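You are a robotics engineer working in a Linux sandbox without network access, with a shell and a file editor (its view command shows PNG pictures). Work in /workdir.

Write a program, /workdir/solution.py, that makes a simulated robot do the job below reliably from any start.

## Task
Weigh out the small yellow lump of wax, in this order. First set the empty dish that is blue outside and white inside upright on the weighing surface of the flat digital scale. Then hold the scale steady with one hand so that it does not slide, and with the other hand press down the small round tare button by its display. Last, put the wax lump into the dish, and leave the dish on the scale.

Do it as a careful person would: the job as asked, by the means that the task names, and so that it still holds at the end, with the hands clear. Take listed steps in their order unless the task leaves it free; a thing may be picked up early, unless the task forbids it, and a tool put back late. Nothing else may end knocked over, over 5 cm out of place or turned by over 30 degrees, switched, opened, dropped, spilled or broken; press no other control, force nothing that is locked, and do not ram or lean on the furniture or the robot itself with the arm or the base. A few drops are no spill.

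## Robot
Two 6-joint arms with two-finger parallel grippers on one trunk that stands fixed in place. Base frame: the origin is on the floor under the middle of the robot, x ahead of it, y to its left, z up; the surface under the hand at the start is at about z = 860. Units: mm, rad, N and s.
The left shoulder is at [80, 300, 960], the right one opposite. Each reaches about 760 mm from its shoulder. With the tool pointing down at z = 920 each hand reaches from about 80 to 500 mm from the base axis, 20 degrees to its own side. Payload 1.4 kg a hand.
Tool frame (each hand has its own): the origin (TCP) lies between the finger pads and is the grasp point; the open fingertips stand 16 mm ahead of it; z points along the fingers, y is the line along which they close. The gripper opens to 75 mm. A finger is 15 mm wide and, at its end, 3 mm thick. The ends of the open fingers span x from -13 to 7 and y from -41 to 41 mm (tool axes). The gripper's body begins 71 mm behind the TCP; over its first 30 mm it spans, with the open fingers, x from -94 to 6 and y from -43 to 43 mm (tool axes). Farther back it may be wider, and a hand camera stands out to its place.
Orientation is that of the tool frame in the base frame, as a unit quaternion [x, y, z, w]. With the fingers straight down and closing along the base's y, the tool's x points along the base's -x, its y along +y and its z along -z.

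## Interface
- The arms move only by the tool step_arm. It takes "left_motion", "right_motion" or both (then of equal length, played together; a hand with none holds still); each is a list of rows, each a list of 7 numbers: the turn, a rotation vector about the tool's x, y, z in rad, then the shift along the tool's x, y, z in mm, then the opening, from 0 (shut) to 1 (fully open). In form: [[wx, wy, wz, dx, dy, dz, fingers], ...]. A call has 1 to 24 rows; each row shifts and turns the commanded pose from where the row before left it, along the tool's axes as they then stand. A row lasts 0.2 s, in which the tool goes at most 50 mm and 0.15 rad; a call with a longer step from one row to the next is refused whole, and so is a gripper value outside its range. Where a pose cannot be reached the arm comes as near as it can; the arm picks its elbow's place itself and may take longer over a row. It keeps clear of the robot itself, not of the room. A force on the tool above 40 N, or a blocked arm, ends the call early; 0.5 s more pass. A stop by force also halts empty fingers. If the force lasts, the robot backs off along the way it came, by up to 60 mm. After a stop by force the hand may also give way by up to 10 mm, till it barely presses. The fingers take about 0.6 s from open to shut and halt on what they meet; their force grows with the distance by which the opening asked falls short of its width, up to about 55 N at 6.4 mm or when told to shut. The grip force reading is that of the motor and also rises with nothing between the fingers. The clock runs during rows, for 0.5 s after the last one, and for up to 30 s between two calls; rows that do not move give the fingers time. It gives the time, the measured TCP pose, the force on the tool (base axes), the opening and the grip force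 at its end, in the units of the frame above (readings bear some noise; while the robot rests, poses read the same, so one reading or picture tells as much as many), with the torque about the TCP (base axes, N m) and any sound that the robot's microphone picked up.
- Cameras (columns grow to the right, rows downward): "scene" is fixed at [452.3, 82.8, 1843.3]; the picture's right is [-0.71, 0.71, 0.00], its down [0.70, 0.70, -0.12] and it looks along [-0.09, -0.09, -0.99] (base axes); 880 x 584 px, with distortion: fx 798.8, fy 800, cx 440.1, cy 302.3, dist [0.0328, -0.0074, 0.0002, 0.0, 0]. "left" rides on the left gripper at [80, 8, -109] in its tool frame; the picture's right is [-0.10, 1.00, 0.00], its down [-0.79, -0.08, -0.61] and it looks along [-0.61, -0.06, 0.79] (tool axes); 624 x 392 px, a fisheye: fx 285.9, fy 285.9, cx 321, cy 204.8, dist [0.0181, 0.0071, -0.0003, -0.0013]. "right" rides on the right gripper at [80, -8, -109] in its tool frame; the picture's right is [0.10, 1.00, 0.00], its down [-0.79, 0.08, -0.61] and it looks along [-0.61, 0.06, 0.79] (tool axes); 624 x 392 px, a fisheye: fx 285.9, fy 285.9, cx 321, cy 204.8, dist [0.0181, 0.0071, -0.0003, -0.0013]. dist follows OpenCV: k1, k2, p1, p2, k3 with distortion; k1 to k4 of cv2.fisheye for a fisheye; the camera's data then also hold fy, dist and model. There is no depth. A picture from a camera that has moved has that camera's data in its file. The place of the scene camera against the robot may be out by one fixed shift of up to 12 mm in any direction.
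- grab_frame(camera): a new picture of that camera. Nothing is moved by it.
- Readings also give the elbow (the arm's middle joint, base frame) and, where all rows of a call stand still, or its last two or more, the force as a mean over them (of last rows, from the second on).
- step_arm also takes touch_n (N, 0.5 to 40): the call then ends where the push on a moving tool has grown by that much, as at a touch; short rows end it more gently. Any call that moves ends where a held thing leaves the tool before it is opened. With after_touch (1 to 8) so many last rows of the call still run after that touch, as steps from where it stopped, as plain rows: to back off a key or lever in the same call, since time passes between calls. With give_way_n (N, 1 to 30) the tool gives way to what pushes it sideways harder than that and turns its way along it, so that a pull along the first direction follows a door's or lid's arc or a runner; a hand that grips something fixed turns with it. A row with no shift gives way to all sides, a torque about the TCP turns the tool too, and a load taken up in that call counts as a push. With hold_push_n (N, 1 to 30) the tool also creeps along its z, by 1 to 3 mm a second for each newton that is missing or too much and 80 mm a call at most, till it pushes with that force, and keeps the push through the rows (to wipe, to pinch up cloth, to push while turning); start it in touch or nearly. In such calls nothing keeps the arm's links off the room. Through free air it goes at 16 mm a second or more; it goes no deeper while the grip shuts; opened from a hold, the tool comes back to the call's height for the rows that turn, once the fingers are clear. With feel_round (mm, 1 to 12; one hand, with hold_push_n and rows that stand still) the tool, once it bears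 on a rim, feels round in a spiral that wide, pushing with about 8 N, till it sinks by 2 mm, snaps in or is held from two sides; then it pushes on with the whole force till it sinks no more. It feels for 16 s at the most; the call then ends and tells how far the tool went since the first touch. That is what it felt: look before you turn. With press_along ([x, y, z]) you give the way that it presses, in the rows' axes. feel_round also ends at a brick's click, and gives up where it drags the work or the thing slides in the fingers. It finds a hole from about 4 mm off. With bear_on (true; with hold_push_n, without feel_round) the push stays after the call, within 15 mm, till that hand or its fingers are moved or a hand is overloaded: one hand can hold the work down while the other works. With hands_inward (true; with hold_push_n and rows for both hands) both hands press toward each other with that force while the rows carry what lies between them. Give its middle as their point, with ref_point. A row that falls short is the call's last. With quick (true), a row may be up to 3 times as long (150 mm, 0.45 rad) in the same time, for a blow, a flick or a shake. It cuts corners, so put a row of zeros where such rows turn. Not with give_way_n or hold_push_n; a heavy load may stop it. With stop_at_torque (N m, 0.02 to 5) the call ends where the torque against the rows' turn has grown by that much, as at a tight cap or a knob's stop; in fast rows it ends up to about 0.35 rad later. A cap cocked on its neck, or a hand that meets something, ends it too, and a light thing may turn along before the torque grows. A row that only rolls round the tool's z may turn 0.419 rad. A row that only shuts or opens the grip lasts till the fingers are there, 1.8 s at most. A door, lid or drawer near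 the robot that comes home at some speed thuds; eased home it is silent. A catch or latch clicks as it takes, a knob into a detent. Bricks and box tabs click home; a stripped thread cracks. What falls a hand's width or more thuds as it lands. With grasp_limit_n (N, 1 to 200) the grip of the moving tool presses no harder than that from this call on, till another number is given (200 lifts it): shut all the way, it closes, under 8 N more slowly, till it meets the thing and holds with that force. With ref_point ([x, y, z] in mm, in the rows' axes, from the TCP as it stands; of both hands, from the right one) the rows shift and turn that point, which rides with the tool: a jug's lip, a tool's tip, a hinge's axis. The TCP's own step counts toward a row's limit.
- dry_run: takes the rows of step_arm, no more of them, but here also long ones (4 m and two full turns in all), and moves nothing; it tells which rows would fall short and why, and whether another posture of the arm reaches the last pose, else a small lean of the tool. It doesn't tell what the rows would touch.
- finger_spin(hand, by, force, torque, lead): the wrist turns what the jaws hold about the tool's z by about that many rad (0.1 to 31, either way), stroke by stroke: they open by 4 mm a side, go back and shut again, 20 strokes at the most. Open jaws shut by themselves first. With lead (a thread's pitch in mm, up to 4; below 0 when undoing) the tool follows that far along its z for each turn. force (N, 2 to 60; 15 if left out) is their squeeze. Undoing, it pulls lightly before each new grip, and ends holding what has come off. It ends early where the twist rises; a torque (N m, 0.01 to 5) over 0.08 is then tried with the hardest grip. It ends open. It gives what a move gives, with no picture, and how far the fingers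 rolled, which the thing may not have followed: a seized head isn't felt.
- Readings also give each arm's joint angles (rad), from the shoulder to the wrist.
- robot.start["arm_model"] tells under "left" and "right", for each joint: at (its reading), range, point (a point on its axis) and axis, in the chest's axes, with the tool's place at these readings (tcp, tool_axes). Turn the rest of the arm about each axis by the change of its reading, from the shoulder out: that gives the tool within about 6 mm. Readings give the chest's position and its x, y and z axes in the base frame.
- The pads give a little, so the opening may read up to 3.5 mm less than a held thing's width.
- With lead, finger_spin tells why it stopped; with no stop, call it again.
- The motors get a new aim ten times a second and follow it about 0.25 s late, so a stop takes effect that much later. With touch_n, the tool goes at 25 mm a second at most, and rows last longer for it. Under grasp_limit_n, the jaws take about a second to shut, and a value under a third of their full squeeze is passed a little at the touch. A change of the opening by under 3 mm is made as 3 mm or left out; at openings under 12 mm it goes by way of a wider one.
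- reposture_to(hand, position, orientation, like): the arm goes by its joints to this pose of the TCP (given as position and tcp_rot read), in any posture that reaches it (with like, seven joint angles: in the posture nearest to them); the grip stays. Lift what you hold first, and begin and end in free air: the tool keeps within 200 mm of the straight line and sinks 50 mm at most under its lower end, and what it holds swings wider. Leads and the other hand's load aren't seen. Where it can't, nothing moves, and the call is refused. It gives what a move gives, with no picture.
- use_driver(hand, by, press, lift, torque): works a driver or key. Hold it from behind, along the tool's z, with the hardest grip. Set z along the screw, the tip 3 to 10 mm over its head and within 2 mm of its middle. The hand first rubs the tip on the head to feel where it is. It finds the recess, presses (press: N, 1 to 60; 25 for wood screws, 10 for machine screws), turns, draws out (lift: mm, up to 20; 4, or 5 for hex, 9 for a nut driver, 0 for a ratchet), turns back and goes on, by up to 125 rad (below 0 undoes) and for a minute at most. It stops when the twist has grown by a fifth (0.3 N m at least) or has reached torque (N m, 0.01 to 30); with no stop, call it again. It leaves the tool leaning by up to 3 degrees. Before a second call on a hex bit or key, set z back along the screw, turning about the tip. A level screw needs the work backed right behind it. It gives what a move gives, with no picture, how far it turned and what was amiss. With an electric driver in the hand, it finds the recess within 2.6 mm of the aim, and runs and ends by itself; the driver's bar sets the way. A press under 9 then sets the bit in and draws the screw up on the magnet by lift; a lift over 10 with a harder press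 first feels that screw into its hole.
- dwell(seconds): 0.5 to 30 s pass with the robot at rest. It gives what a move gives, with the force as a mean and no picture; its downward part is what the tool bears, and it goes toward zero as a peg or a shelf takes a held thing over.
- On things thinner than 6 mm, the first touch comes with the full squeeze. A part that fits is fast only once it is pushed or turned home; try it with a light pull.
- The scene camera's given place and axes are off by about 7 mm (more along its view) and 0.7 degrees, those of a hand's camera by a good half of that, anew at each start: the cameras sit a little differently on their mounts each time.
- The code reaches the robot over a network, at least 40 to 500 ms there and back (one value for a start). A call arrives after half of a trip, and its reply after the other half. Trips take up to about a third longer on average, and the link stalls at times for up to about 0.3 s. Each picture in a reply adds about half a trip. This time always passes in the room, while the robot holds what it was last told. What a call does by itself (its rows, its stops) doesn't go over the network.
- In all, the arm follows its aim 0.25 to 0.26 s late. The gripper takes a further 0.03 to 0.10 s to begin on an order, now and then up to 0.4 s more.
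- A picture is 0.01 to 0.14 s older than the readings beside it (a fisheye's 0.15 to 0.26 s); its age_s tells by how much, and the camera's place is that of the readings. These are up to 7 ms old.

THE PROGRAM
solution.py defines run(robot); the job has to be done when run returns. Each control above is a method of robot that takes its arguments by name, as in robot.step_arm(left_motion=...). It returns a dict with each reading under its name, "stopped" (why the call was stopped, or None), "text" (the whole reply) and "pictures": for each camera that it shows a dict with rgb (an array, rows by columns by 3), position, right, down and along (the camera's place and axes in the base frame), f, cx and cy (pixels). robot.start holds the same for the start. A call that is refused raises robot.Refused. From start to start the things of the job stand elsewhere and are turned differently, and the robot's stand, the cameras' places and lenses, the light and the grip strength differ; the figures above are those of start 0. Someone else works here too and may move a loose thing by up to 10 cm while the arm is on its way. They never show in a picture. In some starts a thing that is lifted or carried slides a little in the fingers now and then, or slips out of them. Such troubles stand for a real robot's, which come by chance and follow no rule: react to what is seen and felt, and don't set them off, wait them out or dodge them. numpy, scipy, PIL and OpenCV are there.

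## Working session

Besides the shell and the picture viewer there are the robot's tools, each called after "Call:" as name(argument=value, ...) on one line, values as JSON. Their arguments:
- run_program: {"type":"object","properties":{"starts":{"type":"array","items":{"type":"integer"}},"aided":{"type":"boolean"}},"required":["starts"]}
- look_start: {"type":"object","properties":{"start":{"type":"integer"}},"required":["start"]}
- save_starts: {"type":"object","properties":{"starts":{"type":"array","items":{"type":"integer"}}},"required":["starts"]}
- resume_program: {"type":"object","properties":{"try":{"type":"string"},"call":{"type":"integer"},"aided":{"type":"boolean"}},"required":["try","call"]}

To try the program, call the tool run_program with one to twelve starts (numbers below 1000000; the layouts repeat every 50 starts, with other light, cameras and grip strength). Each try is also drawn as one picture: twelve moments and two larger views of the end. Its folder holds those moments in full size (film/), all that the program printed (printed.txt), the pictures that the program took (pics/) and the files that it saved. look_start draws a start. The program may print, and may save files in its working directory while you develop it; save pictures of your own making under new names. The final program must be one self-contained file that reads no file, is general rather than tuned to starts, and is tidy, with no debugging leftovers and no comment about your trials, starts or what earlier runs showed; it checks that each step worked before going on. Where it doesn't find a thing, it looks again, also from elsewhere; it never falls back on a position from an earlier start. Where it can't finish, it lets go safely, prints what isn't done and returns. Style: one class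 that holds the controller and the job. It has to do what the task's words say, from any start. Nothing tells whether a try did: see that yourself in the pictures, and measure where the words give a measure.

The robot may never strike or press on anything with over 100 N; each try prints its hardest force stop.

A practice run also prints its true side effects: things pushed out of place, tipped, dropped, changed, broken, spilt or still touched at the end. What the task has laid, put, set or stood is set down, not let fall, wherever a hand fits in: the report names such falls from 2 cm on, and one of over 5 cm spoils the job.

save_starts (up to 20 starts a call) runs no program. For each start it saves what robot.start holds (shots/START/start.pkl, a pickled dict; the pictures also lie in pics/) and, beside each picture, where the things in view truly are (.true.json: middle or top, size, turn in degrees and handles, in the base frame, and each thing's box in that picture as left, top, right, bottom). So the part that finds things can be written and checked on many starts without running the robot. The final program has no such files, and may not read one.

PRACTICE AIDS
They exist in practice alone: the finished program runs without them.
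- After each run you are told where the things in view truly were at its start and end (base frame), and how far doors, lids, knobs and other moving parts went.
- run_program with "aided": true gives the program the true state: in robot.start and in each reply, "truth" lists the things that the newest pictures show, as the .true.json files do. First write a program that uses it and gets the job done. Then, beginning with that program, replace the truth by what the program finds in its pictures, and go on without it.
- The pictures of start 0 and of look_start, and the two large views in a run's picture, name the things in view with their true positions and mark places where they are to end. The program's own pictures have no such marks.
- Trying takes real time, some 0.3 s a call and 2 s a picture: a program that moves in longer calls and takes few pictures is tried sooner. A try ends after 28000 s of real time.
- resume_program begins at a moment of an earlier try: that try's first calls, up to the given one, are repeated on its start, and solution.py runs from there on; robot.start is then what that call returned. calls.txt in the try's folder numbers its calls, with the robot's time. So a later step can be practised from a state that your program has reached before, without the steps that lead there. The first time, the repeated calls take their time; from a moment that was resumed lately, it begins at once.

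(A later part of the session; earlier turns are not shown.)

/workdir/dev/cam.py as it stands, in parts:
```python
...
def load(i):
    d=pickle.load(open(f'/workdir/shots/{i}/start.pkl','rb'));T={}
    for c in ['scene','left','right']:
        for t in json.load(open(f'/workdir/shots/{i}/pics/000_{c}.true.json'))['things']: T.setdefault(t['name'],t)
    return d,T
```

```bash
cd /workdir; cat dev/core.py
```

```text
"""Weigh out a lump of wax: dish on the scale, tare with the scale held, wax into the dish.

The scene camera gives the rough layout. Every grasp and press is aimed with the hand's own
camera, relative to its fingertips, and heights are found by touch. Units: mm, rad, N.
"""
from contextlib import suppress
from itertools import product
from types import SimpleNamespace

import cv2
import numpy as np
from scipy import ndimage
from scipy.spatial.transform import Rotation

UP = np.array([0.0, 0.0, 1.0])
TABLE_Z = 860.0
FARTHEST = 800.0  # No hand gets at a thing farther ahead than this.
FLAT = 2.2  # A line of sight counts as flat if it runs more than so many times as far as it drops.
HANDS = {"left": 1, "right": -1}
BACKLASH = np.array([0.0025, 0.011, 0.007, 0.005, 0.004, 0.004])  # How far each joint trails, at 500 mm reach.
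LOOKOUTS = [(560, -380), (560, 260), (560, -220), (560, 100), (560, -60), (440, -380), (440, 260), (640, -140)]
STEPS = ["set the dish on the scale", "tare the scale while holding it", "put the wax into the dish"]

# The scale, in its own frame: origin in the middle of the glass, y away from the display.
SCALE_HALF = np.array([85.0, 110.0])
SCALE_HEIGHT = 18.0
SCALE_CORNER = 20.0
GLASS = 5.0
DISPLAY = np.array([0.0, -86.0, 0.0])
DISPLAY_HALF = np.array([30.0, 12.0])
BUTTON = np.array([55.0, -86.0, 3.0])
BUTTON_RADIUS = 9.0
PAN = np.array([0.0, 18.0, 0.0])
HOLD = np.array([-57.0, -82.0, 0.0])  # Beside the display, where a push is not weighed.
ZERO_WIDTH = (23.0, 35.0)  # The width of "0 g" on the display; the dish's weight has a digit more.

DISH_RADIUS = 40.6
DISH_HEIGHT = 30.0
DISH_DEPTH = 22.5
WALL_SLOPE = 26.0  # Degrees from the vertical, just under the rim.
WAX_HEIGHT = 10.0

# The hand, in the tool frame. A finger's y counts outward from its pad.
FINGERTIP = np.array([[6.0, 0.0, 15.0], [-5.0, 0.0, 15.0]])
PINCH = np.array([-0.5, 0.0, 10.0])
RIM_GRIP = np.array([-8.0, 0.0, -4.0])
FINGER_END = np.array([[-23, 0, -8], [-16, 0, 3], [-5, 0, 14.5], [6, 0.6, 15], [6, 2.6, 15], [6, 4.9, 1], [6, 7, -12]])
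FINGER = np.array([[7, -1, 16], [7, 4, 16], [7, 9, -12], [7, 25, -52], [7, 25, -68], [7, -1, -68],
                   [-6, -1, 16], [-18, -1, 3], [-62, -1, -55]], float)
FINGER_BALLS = np.array([[0, 2, 8, 9], [-6, 3, -10, 15], [-18, 8, -42, 28]], float)
BODY_BALLS = np.array([[-18, -32, -86, 27], [-18, 32, -86, 27], [-70, -32, -86, 27], [-70, 32, -86, 27],
                       [-45, 0, -125, 38], [35, 0, -115, 20], [86, 0, -117, 25]], float)


# ---------------------------------------------------------------- geometry and kinematics

def turn(vector):
    return Rotation.from_rotvec(vector).as_matrix()


def turn_of(matrix):
    return Rotation.from_matrix(matrix).as_rotvec()


def length(vector):
    return np.linalg.norm(vector, axis=-1)


def unit(vector):
    return vector / length(vector)[..., None]


def apart(a, b):
    """Distance as seen from above."""
    return length((a - b)[..., :2])


def spot_on(thing, point):
    return thing.at + point @ turn(thing.yaw * UP).T


def beyond_scale(scale, points):
    """How far the points lie outside the scale's outline, as seen from above."""
    local = (points - scale.at) @ turn(scale.yaw * UP)
    return length(np.maximum(np.abs(local[..., :2]) - SCALE_HALF, 0))


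def on_pan(dish, scale, within):
    return apart(dish.at, spot_on(scale, PAN)) < within


def read_arm(start, hand):
    model = start["arm_model"][hand]
    chest, chest_axes = np.array(start["chest position"]), np.array(start["chest axes"])
    used = np.ptp(model["range"], axis=1) > 0
    limits = np.array(model["range"])[used] + [0.16, -0.16]  # The end stops may come sooner than the readings say.
    arm = SimpleNamespace(
        used=used, zero=np.array(model["at"])[used], limits=limits,
        pivots=chest + np.array(model["point"])[used] @ chest_axes,
        hinges=unit(np.array(model["axis"])[used] @ chest_axes), tcp=chest + np.array(model["tcp"]) @ chest_axes,
        axes=Rotation.from_matrix((np.array(model["tool_axes"]) @ chest_axes).T).as_matrix())
    upper, fore = np.diff(arm.pivots[1:4], axis=0)
    bend = np.arctan2(np.cross(upper, fore) @ arm.hinges[2], upper @ fore)
    arm.limits[2, 0] = arm.zero[2] - bend + 0.4  # The elbow is never quite straightened.
    return arm


def forward(arm, joints):
    """Tool places and axes, and the joints' pivots and hinges, for rows of joint angles."""
    axes, origin = np.tile(np.eye(3), (len(joints), 1, 1)), np.zeros((len(joints), 3))
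    pivots, hinges = [], []
    for pivot, hinge, angles in zip(arm.pivots, arm.hinges, (joints - arm.zero).T):
        pivots.append(origin + axes @ pivot)
        hinges.append(axes @ hinge)
        axes = axes @ turn(np.outer(angles, hinge))
        origin = pivots[-1] - axes @ pivot
    return origin + axes @ arm.tcp, axes @ arm.axes, np.stack(pivots, 1), np.stack(hinges, 1)


def inverse(arm, tcp, axes, lever=100.0):
    """Joint angles that come nearest to each pose, and by how much they miss it (a radian counts as lever mm)."""
    joints = np.tile(arm.zero, (len(tcp), 1))
    for _ in range(40):
        at, turned, pivots, hinges = forward(arm, joints)
        error = np.c_[tcp - at, lever * turn_of(axes @ turned.transpose(0, 2, 1))]
        effect = np.concatenate([np.cross(hinges, at[:, None] - pivots), lever * hinges], 2)
        square = effect @ effect.transpose(0, 2, 1) + np.multiply.outer(100 + 200 * length(error), np.eye(6))
        pull = (effect @ error[..., None])[..., 0]
        low, high = np.maximum(arm.limits[:, 0] - joints, -0.4), np.minimum(arm.limits[:, 1] - joints, 0.4)
        step, stiff = np.zeros_like(joints), np.zeros_like(joints)
        for _ in range(3):  # A joint that would pass its bound is held there, and the others make up for it.
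            step = np.linalg.solve(square + stiff[..., None] * np.eye(6), (pull + stiff * step)[..., None])[..., 0]
            stiff[(step < low) | (step > high)] = 1e9
            step = np.clip(step, low, high)
        joints += step
    return joints, length(error)


def arm_balls(arm, joints, gap):
    """Middles and radii of balls that cover fingers, gripper, camera, wrist and forearm."""
    tcp, axes, pivots, hinges = forward(arm, joints)
    finger = FINGER_BALLS + [0, gap / 2, 0, 0]
    tool = np.vstack([finger, finger * [1, -1, 1, 1], BODY_BALLS])
    wrist = [pivots[:, 4] + hinges[:, 4] * along for along in (-45, 0, 30)]
    forearm = [pivots[:, 3] + (pivots[:, 2] - pivots[:, 3]) * share for share in (0, 0.25, 0.5)]
    middles = np.concatenate([tcp[:, None] + tool[:, :3] @ axes.transpose(0, 2, 1), np.stack(wrist + forearm, 1)], 1)
    return middles, np.r_[tool[:, 3], [40.0] * 6]


def tool_axes(heading, tilt, lean, roll):
    """Fingers down, tilted ahead along the heading, leant sideways and rolled; all in degrees."""
    angles = np.stack(np.broadcast_arrays(heading, -np.asarray(tilt), lean), -1)
    return (Rotation.from_euler("ZYX", angles, degrees=True).as_matrix() @ np.diag([-1.0, 1.0, -1.0])
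            @ turn(np.multiply.outer(np.radians(roll), UP)))


def slant(axes):
    """By how much the fingers point away from straight down."""
    return np.arccos(np.clip(-axes[..., 2, 2], -1, 1))


def lowest_edge(axes):
    """Where the shut fingers, held so, first touch a level top: from the TCP, in base axes."""
    front = np.clip(0.5 - 2.5 * axes[..., 2, :1], 0, 1)
    return (axes @ (FINGERTIP[1] + front * (FINGERTIP[0] - FINGERTIP[1]))[..., None])[..., 0]


def tip_height(tcp, axes):
    return tcp[2] + min(FINGERTIP @ axes[2])


def options(*choices):
    return np.array(list(product(*choices)), float).T


# ---------------------------------------------------------------- cameras

def make_view(picture):
    rgb = np.ascontiguousarray(picture["rgb"], np.uint8)
    r, g, b = cv2.split(np.log(rgb.astype(np.float32) + 40))
    axes = np.array([picture[name] for name in ("right", "down", "along")], float).T
    at = np.array(picture["position"], float)
    return SimpleNamespace(
        rgb=rgb, tones=cv2.merge([(r + g + b) / 3, g - (r + b) / 2, r - b]), free=np.ones(r.shape, np.uint8),
        at=at, axes=Rotation.from_matrix(axes).as_matrix(), tip=None,
        focal=np.array([picture["f"], picture.get("fy", picture["f"])]), dist=np.array(picture["dist"], float),
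        middle=np.array([picture["cx"], picture["cy"]]), fisheye=picture["model"] == "fisheye")


def project(view, points):
    x, y, z = np.moveaxis((points - view.at) @ view.axes, -1, 0)
    d = view.dist
    if view.fisheye:
        r = np.hypot(x, y) + 1e-9
        t = np.minimum(np.arctan2(r, z), 1.6)
        k = t * np.polyval([d[3], d[2], d[1], d[0], 1], t * t) / r
        flat = np.stack([x * k, y * k], -1)
    else:
        x, y = x / np.maximum(z, 1), y / np.maximum(z, 1)
        r2 = np.minimum(x * x + y * y, 1.5)
        k = np.polyval([d[4], d[1], d[0], 1], r2) + 2 * (d[2] * y + d[3] * x)
        flat = np.stack([x * k + d[3] * r2, y * k + d[2] * r2], -1)
    return flat * view.focal + view.middle


def rays(view, pixels):
    matrix = np.array([[view.focal[0], 0, view.middle[0]], [0, view.focal[1], view.middle[1]], [0, 0, 1]])
    undistort = cv2.fisheye.undistortPoints if view.fisheye else cv2.undistortPoints
    flat = undistort(np.asarray(pixels, float).reshape(-1, 1, 2), matrix, view.dist).reshape(-1, 2)
    return unit(np.c_[flat, np.ones(len(flat))]) @ view.axes.T


def at_height(view, point, z):
    """Where the line of sight through the point comes to height z."""
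    return view.at + (point - view.at) * (z - view.at[2]) / (point[2] - view.at[2])


def sample(image, pixels, how=cv2.INTER_LINEAR):
    pixels = np.asarray(pixels, np.float32)
    grid = pixels[None] if pixels.ndim == 2 else pixels
    values = cv2.remap(image, grid, None, how, borderMode=cv2.BORDER_REPLICATE)
    return values[0] if pixels.ndim == 2 else values


def seen(view, pixels):
    inside = ((pixels > 3) & (pixels < np.array(view.free.shape[::-1]) - 4)).all(-1)
    return inside & (sample(view.free, pixels, cv2.INTER_NEAREST) > 0)


def hide_fingers(view, tcp, axes, gap):
    for side in (-1, 1):
        corners = (FINGER + [0, gap / 2, 0]) * [1, side, 1]
        ends = np.array(list(product(corners, corners)))
        lines = ends[:, :1] + np.linspace(0, 1, 9)[:, None] * (ends[:, 1:] - ends[:, :1])
        cv2.polylines(view.free, list(np.round(project(view, tcp + lines @ axes.T)).astype(np.int32)), False, 0, 3)
    view.free[-50:] = 0
    view.free[:] = ~ndimage.binary_fill_holes(view.free == 0)


def finger_offset(view, corners):
    """By how many pixels the dark, grey end of a finger lies off its expected corners, and how clearly."""
    pixels = project(view, corners)
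    along = np.diff(pixels, axis=0)
    out = unit(along[:, ::-1] * [1, -1])
    out = np.tile(out * np.sign(np.sum(out * (pixels[:-1] - pixels.mean(0)))), (5, 1)) * 1.5
    points = (pixels[:-1] + np.linspace(0.1, 0.9, 5)[:, None, None] * along).reshape(-1, 2)
    offsets = np.mgrid[-30:30:0.4, -30:30:0.4].reshape(2, -1).T
    log = cv2.GaussianBlur(np.log(view.rgb.astype(np.float32) + 15), (0, 0), 0.7)
    light_and_warmth = cv2.merge([log.max(2), log[..., 0] - log[..., 2]])
    outside, inside = (sample(light_and_warmth, offsets[:, None] + points + step) for step in (out, -out))
    marks = np.mean(np.sqrt(np.maximum(outside - inside, 0).sum(-1)), 1)
    return offsets[marks.argmax()], marks.max()


def camera_shift(view, tcp, axes, gap):
    """By how much a hand camera's given place is out (tool axes), judged by the open fingertips."""
    sights, across = [], axes[:, 1] * gap
    for side in (-1, 1):
        offset, mark = finger_offset(view, tcp + ((FINGER_END + [0, gap / 2, 0]) * [1, side, 1]) @ axes.T)
        if mark < 0.4:
            return None
        sights.append(rays(view, project(view, tcp + axes @ FINGERTIP[0] + side * across / 2) + offset)[0])
    ranges = np.linalg.lstsq(np.c_[-sights[0], sights[1]], across, rcond=None)[0]
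    miss = length(ranges[1] * sights[1] - ranges[0] * sights[0] - across)
    shift = FINGERTIP[0] - (view.at + ranges @ sights / 2 - tcp) @ axes
    return shift if miss < 1.8 and length(shift) < 22 else None


# ---------------------------------------------------------------- finding things

def steps(span, spacing):
    count = int(round(span / spacing))
    return (np.arange(count) + 0.5) / max(count, 1)


def outline(middle, half, corner, spacing):
    """Points and outward normals round a rectangle with rounded corners."""
    points, normals = [], []
    inner = np.asarray(half, float) - corner
    for quarter, sign in enumerate(([1, 1], [-1, 1], [-1, -1], [1, -1])):
        out = np.array([np.cos(quarter * np.pi / 2), np.sin(quarter * np.pi / 2)])
        along = np.array([-out[1], out[0]])
        side = 2 * abs(along @ inner)
        for s in steps(side, spacing):
            points.append(out * (abs(out @ inner) + corner) + along * side * (s - 0.5))
            normals.append(out)
        for s in steps(corner * np.pi / 2, spacing):
            normals.append(out * np.cos(s * np.pi / 2) + along * np.sin(s * np.pi / 2))
            points.append(inner * sign + corner * normals[-1])
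    zeros = np.zeros(len(points))
    return np.c_[points, zeros] + middle, np.c_[normals, zeros]


def edge_model(*parts):
    """Join (points, normals, sign) parts; sign 1 is brighter outside, -1 inside, 0 either."""
    return SimpleNamespace(points=np.vstack([p[0] for p in parts]), normals=np.vstack([p[1] for p in parts]),
                           sign=np.concatenate([np.broadcast_to(p[2], len(p[0])) for p in parts]))


def scale_edges(eye):
    """The scale's edges as they show from eye (in the scale's frame)."""
    points, normals = outline(np.zeros(3), SCALE_HALF, SCALE_CORNER, 6)
    near = np.sum((eye - points) * normals, 1) > 0
    points[near, 2] -= GLASS
    return edge_model((points, normals, near.astype(int)), (*outline(DISPLAY, DISPLAY_HALF, 0, 3), -1),
                      (*outline(BUTTON, [BUTTON_RADIUS] * 2, BUTTON_RADIUS, 3.5), 0))


def dish_edges(eye):
    return edge_model((*outline(np.zeros(3), [DISH_RADIUS] * 2, DISH_RADIUS, 4), -1))


# A thing's place is the middle of its top. The weights are for brightness, greenness and warmth.
SCALE = SimpleNamespace(edges=scale_edges, contrast=np.diag([1.0, 1.5, 1.0]), brighter=np.array([1.0, 2.0, 0.0]),
                        height=SCALE_HEIGHT, yaws=np.radians(np.arange(-180, 180, 4.0)))
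DISH = SimpleNamespace(edges=dish_edges, contrast=np.diag([0.25, 0.0, 1.0]), brighter=np.array([0.1, 0.0, 1.0]),
                       height=DISH_HEIGHT, yaws=np.zeros(1))


def edge_distances(tones, kind):
    """Distance to the nearest edge: 16 maps by the way it brightens, then 8 by direction alone."""
    fine = cv2.merge([cv2.GaussianBlur(c, (0, 0), s) for c, s in zip(cv2.split(tones), (0.8, 1.2, 1.2))])
    gy, gx = np.gradient(fine, axis=(0, 1))
    cx, cy = gx @ kind.contrast, gy @ kind.contrast
    spread, skew = np.sum(cx * cx - cy * cy, -1), 2 * np.sum(cx * cy, -1)
    angle = np.arctan2(skew, spread) / 2
    angle += np.pi * (np.cos(angle) * (gx @ kind.brighter) + np.sin(angle) * (gy @ kind.brighter) < 0)
    size = np.hypot(spread, skew) ** 0.5
    size = np.minimum(size / np.clip(2 * np.median(size), 0.006, 0.017) * 100, 20000)
    edges = cv2.Canny((size * np.cos(angle)).astype(np.int16), (size * np.sin(angle)).astype(np.int16),
                      100, 170, L2gradient=True) > 0
    edges &= (size > 1.25 * cv2.GaussianBlur(size, (0, 0), 3)) | (size > 600)
    maps = [cv2.distanceTransform((~edges | (np.cos(angle - k * np.pi / 8) < 0.93)).astype(np.uint8), cv2.DIST_L2, 5)
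            for k in range(16)]
    return np.array(maps + [np.minimum(maps[k], maps[k + 8]) for k in range(8)])


def edge_slots(outward, sign):
    """Which of the distance maps holds edges with these normals in the picture."""
    k = np.round(np.arctan2(outward[:, 1], outward[:, 0]) / (np.pi / 8)).astype(int)
    return np.where(sign == 0, 16 + k % 8, (k + 8 * (sign < 0)) % 16)


def sweep(view, kind, count, pitch=2.0):
    """The likeliest places and turns of a thing anywhere on the table, best first."""
    x, y = np.meshgrid(np.arange(240, FARTHEST + 120, pitch), np.arange(-600, 600, pitch))
    places = np.stack([x, y, np.full_like(x, TABLE_Z + kind.height)], -1)
    pixels = project(view, places)
    match = np.maximum(1 - edge_distances(sample(view.tones, pixels), kind) / 2.5, 0)
    model = kind.edges(1000 * UP)
    pad = int(length(model.points).max() / pitch) + 2
    match = np.pad(np.where(seen(view, pixels), match, np.float32(0.15)), ((0, 0), (pad, pad), (pad, pad)))
    rows, columns = x.shape
    totals = []
    for yaw in kind.yaws:
        cells = np.round(model.points @ turn(yaw * UP).T / pitch).astype(int) + pad
        slots = edge_slots(model.normals @ turn(yaw * UP).T, model.sign)
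        totals.append(sum(match[k, r:r + rows, c:c + columns] for k, (c, r, _) in zip(slots, cells)) / len(slots))
    total, turns = np.max(totals, 0), np.argmax(totals, 0)
    total[x > FARTHEST + 40] = 0
    if view.tip is not None:  # A hand's camera shows far things too flat to tell them apart.
        total[apart(places, view.at) > FLAT * (view.at[2] - TABLE_Z - kind.height)] = 0
    peaks = map(tuple, np.argwhere((total == ndimage.maximum_filter(total, 21)) & (total > 0.2)))
    best = sorted(peaks, key=lambda peak: -total[peak])[:count]
    return [SimpleNamespace(at=places[peak], yaw=kind.yaws[turns[peak]]) for peak in best]


def evolve(score, crowd, size, rounds, random):
    """Improve the best of a crowd of guesses by differential evolution; best first."""
    marks = score(crowd)
    order = np.argsort(-marks)[:size]
    crowd, marks = crowd[order], marks[order]
    for _ in range(rounds):
        a, b, c = random.integers(size, size=(3, size))
        trial = crowd + random.uniform(0.2, 0.8, (size, 1)) * (crowd[a] - crowd[b])
        trial += random.uniform(0, 0.6, (size, 1)) * (crowd[np.argsort(-marks)[c // 5]] - crowd)
        new = score(trial)
        crowd[new > marks] = trial[new > marks]
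        marks = np.maximum(marks, new)
    return crowd[np.argsort(-marks)], marks.max()


def fit(view, kind, guess):
    """Lay a thing's edges on the picture near a guess.

    A hand truly leans by some degrees against its readings. That lean about the fingertips is
    fitted too and taken out, so the result tells where the thing lies from the fingertips.
    """
    pivot = guess.at if view.tip is None else view.tip
    spread = np.array([3, 3, 5, 0.01, 0.01, 0.03] if view.tip is None else [14, 14, 8, 0.04, 0.04, 0.05])
    spread[5] *= len(kind.yaws) > 1
    model = kind.edges((view.at - guess.at) @ turn(guess.yaw * UP))
    maps = edge_distances(view.tones, kind)
    stack = maps.reshape(-1, maps.shape[2])

    def pixels(crowd, points):
        x = crowd * spread
        level = points @ turn(np.outer(guess.yaw + x[:, 5], UP)).transpose(0, 2, 1)
        level += (guess.at - pivot + x[:, :3])[:, None]
        return project(view, pivot + level @ turn(x[:, 3:] * [1, 1, 0]).transpose(0, 2, 1))

    def slots_at(member):
        here, along, out = (pixels(member[None], model.points + step)[0]
                            for step in (0, np.cross(UP, model.normals), model.normals))
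        across = (along - here)[:, ::-1] * [1, -1]
        return edge_slots(across * np.sign(np.sum(across * (out - here), 1))[:, None], model.sign)

    def gaps(crowd):
        where = pixels(crowd, model.points)
        return sample(stack, where + np.outer(slots, [0, maps.shape[1]])), seen(view, where)

    def score(crowd):
        gap, visible = gaps(crowd)
        return np.where(visible, np.maximum(1 - gap / reach, 0), 0.3).mean(1) - 0.003 * np.sum(crowd ** 2, 1)

    random = np.random.default_rng(0)
    results = []
    for _ in range(1 if view.tip is None else 3):
        crowd, slots = random.normal(size=(1500, 6)), slots_at(np.zeros(6))
        for reach, size, rounds in ((12, 250, 10), (7, 150, 14), (4, 80, 16), (2.5, 40, 30)):
            crowd, mark = evolve(score, crowd, size, rounds, random)
            slots = slots_at(crowd[0]) if reach <= 4 else slots
        results.append((mark, crowd[:1], slots))
    mark, best, slots = max(results, key=lambda result: result[0])
    gap, visible = gaps(best)
    x = best[0] * spread
    return SimpleNamespace(at=guess.at + x[:3], yaw=guess.yaw + x[5], mark=mark,
                           share=np.sum((gap < 1.5) & visible) / max(visible.sum(), 0.45 * visible.size),
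                           pixels=lambda points: pixels(best, points)[0])


def balanced(view):
    """The picture's logarithmic colours, with the pale table as zero."""
    log = np.log(cv2.GaussianBlur(view.rgb.astype(np.float32), (0, 0), 0.8) + 12)
    unclipped = log[view.rgb.max(2) < 252]
    return log - np.median(unclipped[unclipped[:, 2] >= np.percentile(unclipped[:, 2], 85)], 0)


def has_dish_colours(view, dish):
    """White inside, and some blue on the rim or the outer wall."""
    colours = balanced(view)

    def on_rings(*rings):
        pixels = dish.pixels(np.vstack([outline(z * UP, [r, r], r, 3)[0] for r, z in rings]))
        return sample(colours, pixels)[seen(view, pixels)]

    inside, outside = on_rings((16, 0), (24, 0), (30, 0), (35, 0)), on_rings((41.5, 0), (43, 0), (41, -4), (39, -9))
    if len(inside) < 15 or len(outside) < 20:
        return False
    r, g, b = np.median(inside, 0)
    flat = apart(view.at, dish.at) > FLAT * (view.at[2] - dish.at[2])  # Then windows may outshine the table.
    white = g > -1.0 and (-0.25 if flat else 0.0) < r - b < 0.35 and abs(g - (r + b) / 2) < 0.1
    return white and r - b - np.percentile(outside[:, 0] - outside[:, 2], 5) > 0.15


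def support(view, scale, point, height):
    """The height of what a thing so high, seen at this point, stands on: the scale or the table."""
    glass = TABLE_Z + SCALE_HEIGHT
    return glass if scale and beyond_scale(scale, at_height(view, point, glass + height)) == 0 else TABLE_Z


def settled(view, kind, thing, scale=None):
    """The thing, moved along the line of sight until it stands on its support."""
    thing.at = at_height(view, thing.at, support(view, scale, thing.at, kind.height) + kind.height)
    return thing


def find(view, kind, guess=None, scale=None):
    """The scale or the dish: near the guess if it is clearly there, else wherever the picture shows it."""
    def fits(guesses, share):
        things = [fit(view, kind, each) for each in guesses]
        return [thing for thing in things if thing.share > share and (kind is SCALE or has_dish_colours(view, thing))]

    things = fits([guess], 0.55) if guess else []
    if not things or things[0].share < 0.75:
        guesses = [settled(view, kind, each, scale) for each in sweep(view, kind, 3)]
        things += fits(guesses, 0.5 if kind is DISH and view.tip is None else 0.65)
    return max(things, key=lambda thing: thing.mark, default=None)


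def find_wax(view, z, near, within, whole=True):
    """The yellow blob of the lump's size (or a sliver of it) nearest to a place, with its middle at height z."""
    smallest, palest = ((7, 11), 0.26) if whole else ((2.5, 8), 0.22)
    r, g, b = cv2.split(balanced(view))
    yellow, hue = np.minimum(r, g + 0.05) - b, (r - g) / np.maximum(r - b, 0.01)
    labels, _ = ndimage.label(ndimage.binary_fill_holes((yellow > 0.2) & (hue < 0.3)))
    circle = outline(np.zeros(3), [1, 1], 1, 0.25)[0][:, :2]
    lumps = []
    for label, box in enumerate(ndimage.find_objects(labels), 1):
        rows, columns = np.argwhere(labels[box] == label).T + [[box[0].start], [box[1].start]]
        if len(rows) < 20 or np.median(yellow[rows, columns]) < palest or np.median(hue[rows, columns]) > 0.24:
            continue
        middle = np.array([columns.mean(), rows.mean()])
        sight = rays(view, middle)[0]
        pixel = abs((z - view.at[2]) / sight[2]) / view.focal[0]
        size = 4 * np.sqrt(np.abs(np.linalg.eigvalsh(np.cov(columns, rows)))) * pixel
        around = sample(r - b, middle + circle * 2 * np.sqrt(len(rows) / np.pi))
        if sight[2] < 0 and all(size > smallest) and size[1] < 28 and np.percentile(around, 65) < 0.28:
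            middle[1] = min(middle[1], rows.max() - 5.5 / pixel)  # Something may hide its near side.
            lumps.append(SimpleNamespace(at=at_height(view, view.at + rays(view, middle)[0], z), yaw=0.0))
    lumps = [lump for lump in lumps if apart(lump.at, near) < within and lump.at[0] < FARTHEST]
    return min(lumps, key=lambda lump: apart(lump.at, near), default=None)


def text_width(view, scale):
    """How wide the writing on the display is, or None if it cannot be made out."""
    x, y = np.meshgrid(np.arange(-27.5, 28, 0.5), np.arange(-7.5, 8, 0.5))
    pixels = scale.pixels(DISPLAY + np.stack([x, y, 0 * x], -1).reshape(-1, 3)).reshape(*x.shape, 2)
    if seen(view, pixels).mean() < 0.97:
        return None
    face = cv2.GaussianBlur(sample(view.rgb.astype(np.float32).mean(2), pixels), (0, 0), 1)
    ink = np.sort(1 - face / np.maximum(ndimage.grey_closing(face, (31, 25)), 1), 0)[-10:].mean(0)
    width = np.ptp(x[0, ink >= 0.5 * ink.max()])
    return width if ink.max() > 0.15 and width > ZERO_WIDTH[0] else None
```

```bash
cd /workdir; awk '/#100 /,/#175 /' runs/043_start245/trace.txt | grep -v 'fit SC\|tip in\|has_dish\|text_w\|rim_post\|camera_sh\|fit DISH\|pinch_post\|    move' | sed "s/, (' scale.*//" | cut -c1-170 | head -90; cat runs/043_start245/printed.txt; cat dev/sheet.py; cat dev/exp14.py
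```

```text
      #100 look right [('g dish', [709.0, 31.0, 893.0], 0), ('x lump', [672.0, -30.0, 883.0], 0)
  find_wax  -> <at=[681.6 -21.6 892.5] yaw=0.00>
withdraw 
      #101 t232.0 r 5  [624.8 -56.  942.6] F [6.2 2.3 0.3] g 27.9 0.1  
      #102 t233.2 r 3  [625.3 -57.5 951.7] F [4.5 2.1 0.2] g 27.9 0.0  
      #103 t238.6 r 24  [ 320.7 -498.1  962.3] F [-3.1  4.8 -2.8] g 27.9 0.1  
      #104 t240.2 r 5  [ 304.7 -520.4  961.7] F [-1.9  3.5 -1.6] g 27.9 0.1  
survey scale dish display wax 
      #105 look scene [('g dish', [709.0, 31.0, 893.0], 0), ('x lump', [672.0, -30.0, 883.0], 0)
  find_wax  -> <at=[675.6 -18.5 880. ] yaw=0.00>
place_wax 
      #106 t246.3 l 4  [301.5 520.7 960.2] F [ 0.2 -0.3  0. ] g 40.0 0.1  
      #107 t252.0 l 24  [582.8  53.7 962.6] F [-6.6  3.4 -0.9] g 40.0 0.1  
      #108 t253.7 l 6  [604.6  16.7 963. ] F [-7.   4.6 -1.9] g 40.0 0.1  
      #109 look left [('g dish', [709.0, 31.0, 893.0], 0), ('x lump', [672.0, -30.0, 883.0], 0)
  find_wax  -> <at=[683.5 -36.9 881.8] yaw=0.00>
      #110 t255.9 l 6  [651.6 -18.4 922.4] F [-5.7  3.6 -0.9] g 40.0 0.2  
      #111 look left [('g dish', [709.0, 31.0, 893.0], 0), ('x lump', [672.0, -30.0, 883.0], 0)
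  find_wax  -> <at=[691.9 -42.7 881.8] yaw=0.00>
      #112 t258.3 l 8  [685.8 -40.6 915.5] F [ 1.2 -0.1  1.3] g 40.0 0.0  
      #113 t259.8 l 4  [686.2 -40.8 915.6] F [ 2.5 -1.3  5.6] g 40.0 0.0  
      #114 t261.2 l 4  [687.  -39.  915.3] F [-8.4  5.6  5.8] g 40.0 0.2  
      #115 t262.6 l 4  [686.  -40.5 915.3] F [ 4.3 -1.   7.6] g 40.0 0.0  
bear_down left 1 16 
      #116 t266.2 l 15 {'hold_push_n': 1} [686.1 -40.5 915.8] F [-2.9  1.6  4.4] g 40.0 0.1  
      #117 t268.1 l 4  [686.3 -39.8 915.4] F [-5.8  3.2  4.1] g 27.1 0.1  
      #118 look left [('g dish', [709.0, 31.0, 893.0], 0), ('x lump', [672.0, -30.0, 883.0], 0)
  find_wax  -> None
      #119 t269.8 l 4  [686.4 -39.9 915.4] F [-6.8  5.2  3.3] g 40.0 0.2  
      #120 t271.2 l 4  [685.1 -38.9 915.6] F [-0.3  0.4 -0.7] g 40.0 0.0  
      #121 t272.6 l 4  [685.8 -40.9 924.2] F [ 5.9 -3.1 -0.5] g 40.0 0.0  
      #122 t273.8 l 3  [683.9 -38.7 927.3] F [ 4.8 -3.3 -0.5] g 40.0 0.0  
bear_down left 1 16 
      #123 t277.4 l 15 {'hold_push_n': 1} [682.  -37.7 917.2] F [ 7.4 -3.7  5.8] g 40.0 0.1  
      #124 t279.0 l 4  [681.7 -38.5 917.1] F [0.5 0.1 3.7] g 27.1 0.1  
      #125 look left [('g dish', [709.0, 31.0, 893.0], 0), ('x lump', [672.0, -30.0, 883.0], 0)
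  find_wax  -> None
      #126 t281.9 l 4 {'grasp_limit_n': 8} [681.6 -38.5 917.4] F [ 5.4 -3.5  3.4] g 0.0 10.7  
      #127 t283.5 l 4  [681.6 -38.5 917.4] F [ 3.5 -1.7  4.5] g 20.0 0.1  
withdraw 
      #128 t285.1 l 5  [647.7 -19.7 937.4] F [ 5.6 -3.9  0.4] g 20.0 0.0  
      #129 t286.3 l 3  [647.1 -19.3 950.5] F [ 1.  -0.3 -2.5] g 20.0 0.0  
      #130 t291.7 l 24  [340.2 452.7 961.2] F [-2.8 -2.9 -2. ] g 20.0 0.0  
      #131 t293.9 l 8  [298.7 517.1 959.4] F [-2.9 -2.9 -1.9] g 20.0 0.1  
survey scale dish display wax 
      #132 look scene [('g dish', [709.0, 31.0, 893.0], 0), ('x lump', [672.0, -30.0, 883.0], 0)
  find_wax  -> <at=[675.6 -18.6 880. ] yaw=0.00>
place_wax 
      #133 t299.6 l 4  [298.3 516.8 959.7] F [-3.4 -3.1 -0.9] g 40.0 0.1  
      #134 t305.1 l 24  [584.3  54.6 966.3] F [-11.3   6.2  -2.4] g 40.0 0.1  
      #135 t306.9 l 6  [607.1  19.6 965.5] F [-6.6  3.1 -1.6] g 40.0 0.1  
      #136 look left [('g dish', [709.0, 31.0, 893.0], 0), ('x lump', [672.0, -30.0, 883.0], 0)
  find_wax  -> <at=[682.4 -35.8 881.8] yaw=0.00>
      #137 t309.1 l 6  [649.  -20.3 925.4] F [-1.4  0.9  1.2] g 40.0 0.0  
      #138 look left [('g dish', [709.0, 31.0, 893.0], 0), ('x lump', [672.0, -30.0, 883.0], 0)
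  find_wax  -> <at=[692.  -42.2 881.8] yaw=0.00>
      #139 t311.6 l 9  [683.6 -34.3 910.1] F [10.4 -5.1  5.6] g 40.0 0.0  
      #140 t312.8 l 3  [681.5 -38.5 910.6] F [ 1.3 -0.3  7.2] g 40.0 0.1  
      #141 t314.1 l 3  [685.8 -38.8 913.5] F [-9.3  5.3  6.2] g 40.0 0.0  
bear_down left 1 16 
      #142 t317.6 l 15 {'hold_push_n': 1} [687.  -39.5 914.5] F [-9.8  5.4  5.3] g 40.0 0.0  
      #143 t319.4 l 4  [686.7 -39.8 914.7] F [0.2 0.2 7.5] g 27.9 0.0  
      #144 look left [('g dish', [709.0, 31.0, 893.0], 0), ('x lump', [672.0, -30.0, 883.0], 0)
  find_wax  -> None
      #145 t321.2 l 4  [686.9 -39.6 914.7] F [-2.1  1.6  6.1] g 40.0 0.1  
      #146 t322.6 l 4  [689.9 -40.6 922.6] F [ 7.8 -3.9  1.9] g 40.0 0.1  
      #147 t323.8 l 3  [688.5 -40.8 925.1] F [ 4.4 -1.6 -0.8] g 40.0 0.0  
      #148 t325.2 l 4  [685.8 -37.7 932.2] F [ 7.  -3.5 -0.3] g 40.0 0.0  
      #149 t326.4 l 3  [681.4 -36.4 925.9] F [ 2.9 -0.4 -2.2] g 40.0 0.1  
bear_down left 1 16 
      #150 t330.0 l 15 {'hold_push_n': 1} [681.7 -37.2 916.2] F [ 4.6 -2.2  3.7] g 40.0 0.0  
      #151 t331.9 l 4  [681.7 -37.2 916.3] F [ 2.8 -1.8  3.4] g 27.9 0.1  
      #152 look left [('g dish', [709.0, 31.0, 893.0], 0), ('x lump', [672.0, -30.0, 883.0], 0)
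  find_wax  -> None
      #153 t334.8 l 4 {'grasp_limit_n': 8} [681.7 -37.2 916.3] F [ 2.5 -1.7  2.6] g 0.0 0.1  
      #154 t336.3 l 4  [681.7 -37.4 916.3] F [ 1.5 -1.4  3.3] g 20.0 0.1  
withdraw 
      #155 t337.9 l 5  [646.  -18.6 938.5] F [ 7.4 -3.2  0.7] g 20.0 0.1  
      #156 t339.1 l 3  [645.7 -19.1 953.2] F [ 4.6 -2.1 -1.4] g 20.0 0.1  
      #157 t344.6 l 24  [344.3 454.7 959.4] F [-5.1 -2.8 -3.1] g 20.0 0.1  
      #158 t346.7 l 8  [303.8 520.2 960. ] F [-2.6 -3.1 -1.9] g 20.0 0.1  
survey scale dish display wax 
      #159 look scene [('g dish', [709.0, 31.0, 893.0], 0), ('x lump', [672.0, -30.0, 883.0], 0)
  find_wax  -> <at=[675.6 -18.5 880. ] yaw=0.00>
place_wax 
      #160 t352.5 l 4  [304.1 520.7 960.2] F [-0.6 -1.5  0.1] g 40.0 0.0  
      #161 t358.2 l 24  [583.2  52.4 963.6] F [ 3.  -1.1  0.8] g 40.0 0.1  
      #162 t360.0 l 6  [605.7  18.2 962.6] F [-5.7  4.8 -1.3] g 40.0 0.0  
      #163 look left [('g dish', [709.0, 31.0, 893.0], 0), ('x lump', [672.0, -30.0, 883.0], 0)
  find_wax  -> <at=[682.7 -36.4 881.8] yaw=0.00>
Trouble: the right hand was stopped (stopped in row 5 (right hand): the held thing left the tool; the commanded pose is now the measured one).
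Trouble: the wax is not between the fingers.
Trouble: the left hand missed the wax.
Trouble: the left hand missed the wax.
Trouble: the left hand missed the wax.
Trouble: the left hand missed the wax.
Trouble: the left hand missed the wax.
Trouble: the left hand missed the wax.
Trouble: the left hand missed the wax.
Trouble: the left hand missed the wax.
Not done: put the wax into the dish.
import sys,cv2,glob,os,pickle,numpy as np
ims=[]
for spec in sys.argv[1:]:
    pre,a,b=spec.split(':');run=sorted(glob.glob('runs/'+pre+'*'))[0];L=pickle.load(open(run+'/log.pkl','rb'))
    ls=[e for e in L if e[0]=='look'];files=sorted(glob.glob(run+'/pics/*.png'));files=files[len(files)-len(ls):]
    for e,f in zip(ls,files):
        if int(a)<=e[1]<=int(b) and e[2]!='scene':
            im=cv2.imread(f)[20:300,130:510].copy();cv2.putText(im,'%s #%d %s'%(pre[4:],e[1],e[2][0]),(4,16),0,0.5,(0,0,255),2);ims.append(im)
while len(ims)%5: ims.append(ims[0]*0)
cv2.imwrite('viz/a.png',np.vstack([np.hstack(ims[i:i+5]) for i in range(0,len(ims),5)]))

_init=Weigher.__init__
def _i(s,r):
    _init(s,r); s.pressed=True
Weigher.__init__=_i
```

```bash
cd /workdir; python3 dev/sheet.py 043_start245:63:118
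```

```text
(no output)
```

View /workdir/viz/a.png

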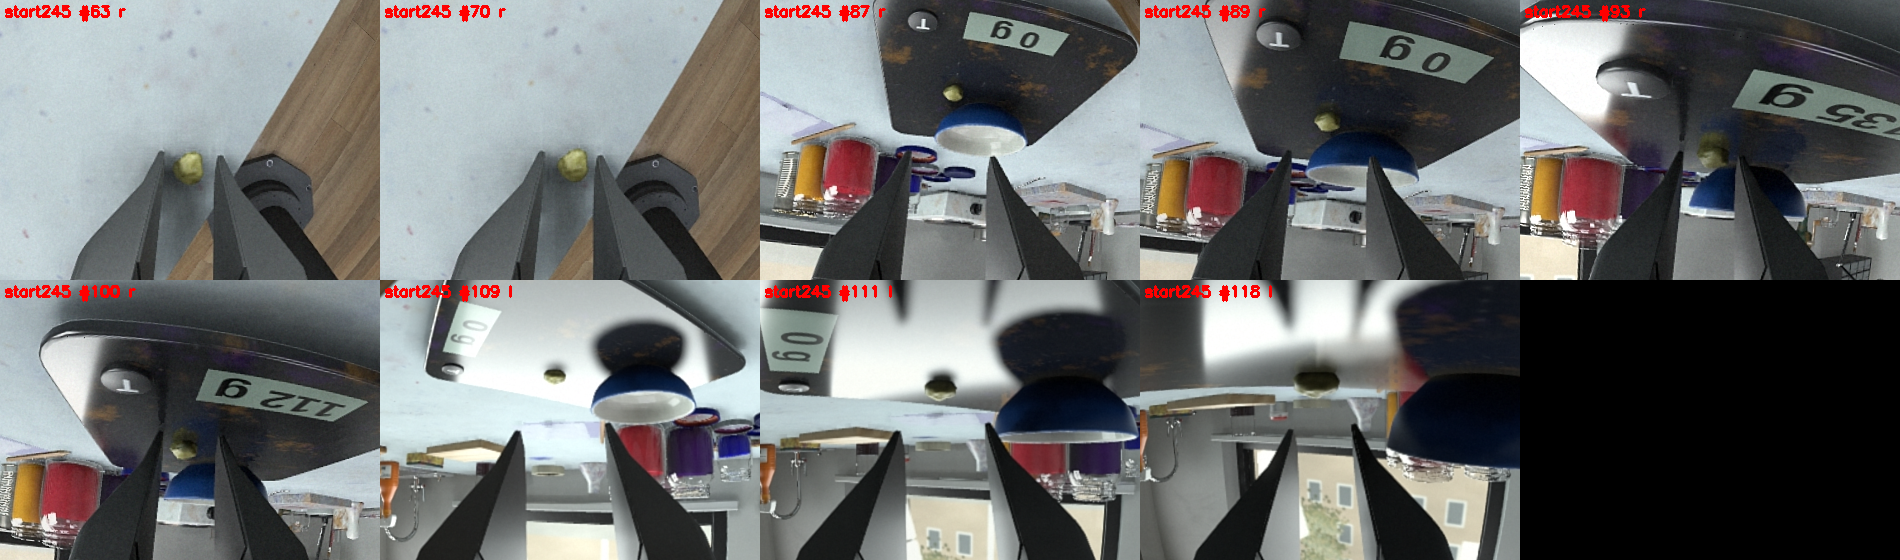

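```bash
cd /workdir; cat dev/flat.py | head -40; ls runs/043_start245/pics | head -8; python3 -c "
import json;print(json.load(open('runs/043_start245/pics/'+sorted(__import__('os').listdir('runs/043_start245/pics'))[4])).keys())"; grep -n 'camera_shift' runs/043_start245/trace.txt | head
```

```text
import sys,pickle,glob,json,numpy as np,cv2
sys.path.insert(0,'dev')
from core import *
np.set_printoptions(precision=1,suppress=True,linewidth=200)
def pic(name):
    d=json.load(open(name[:-4]+'.json'));d['rgb']=cv2.imread(name)[...,::-1].copy();return d
S=pickle.load(open(sorted(glob.glob('shots/*/start.pkl'))[0],'rb'))
R0=Rotation.from_quat(S['right_tcp_rot']).as_matrix();v0=make_view(S['pictures']['right'])
M=R0.T@v0.axes;P=R0.T@(v0.at-np.array(S['right_position']))
def pose(v):
    R=v.axes@M.T;return v.at-R@P,R
def view(run,n,gap=15):
    v=make_view(pic(f'runs/{run}/pics/000_right.png'));sh=camera_shift(v,*pose(v),74.9)
    v=make_view(pic(f'runs/{run}/pics/{n:03d}_right.png'));t,R=pose(v);v.at+=R@sh;hide_fingers(v,t,R,gap);v.tip=t+R@FINGERTIP[0]
    return v
CASES=[('040_start45',103,(665,3)),('040_start45',159,(665,3)),('040_start45',209,(665,3)),('040_start45',250,(665,3)),('039_start31',99,(640,54)),('039_start34',112,(612,43)),('039_start34',116,(612,43)),('038_start58',142,(627,0)),('038_start78',99,(630,-14)),('039_start39',106,(573,6)),('039_start37',98,(630,-25)),('040_start49',98,(599,-37))]
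if __name__=='__main__':
  ims=[]
  for run,n,xy in CASES:
    v=view(run,n);out=[]
    for off in ([0,0,0],[10,8,0],[-8,-10,0]):
        d=fit(v,DISH,SimpleNamespace(at=np.array([*xy,908.])+off,yaw=0.))
        out.append('%s s%.2f c%d'%(d.at-v.tip,d.share,has_dish_colours(v,d)))
    print(run,n,*out,sep=' | ')
    im=cv2.resize(v.rgb[...,::-1],None,fx=2,fy=2)
    for p in d.pixels(DISH.edges(v.at-d.at).points): cv2.circle(im,tuple((p*2+0.5).astype(int)),1,(0,255,0),-1)
    ims.append(im[80:420,400:880])
  cv2.imwrite('viz/a.png',np.vstack([np.hstack(ims[i:i+4]) for i in range(0,len(ims),4)]))
000_left.json
000_left.png
000_right.json
000_right.png
000_scene.json
000_scene.png
007_scene.json
007_scene.png
dict_keys(['position', 'right', 'down', 'along', 'f', 'cx', 'cy', 'fy', 'dist', 'model', 'age_s'])
1:  camera_shift  -> [-8.4  4.   7.8]
2:  camera_shift  -> [ 0.8 -0.7 -0.6]
```

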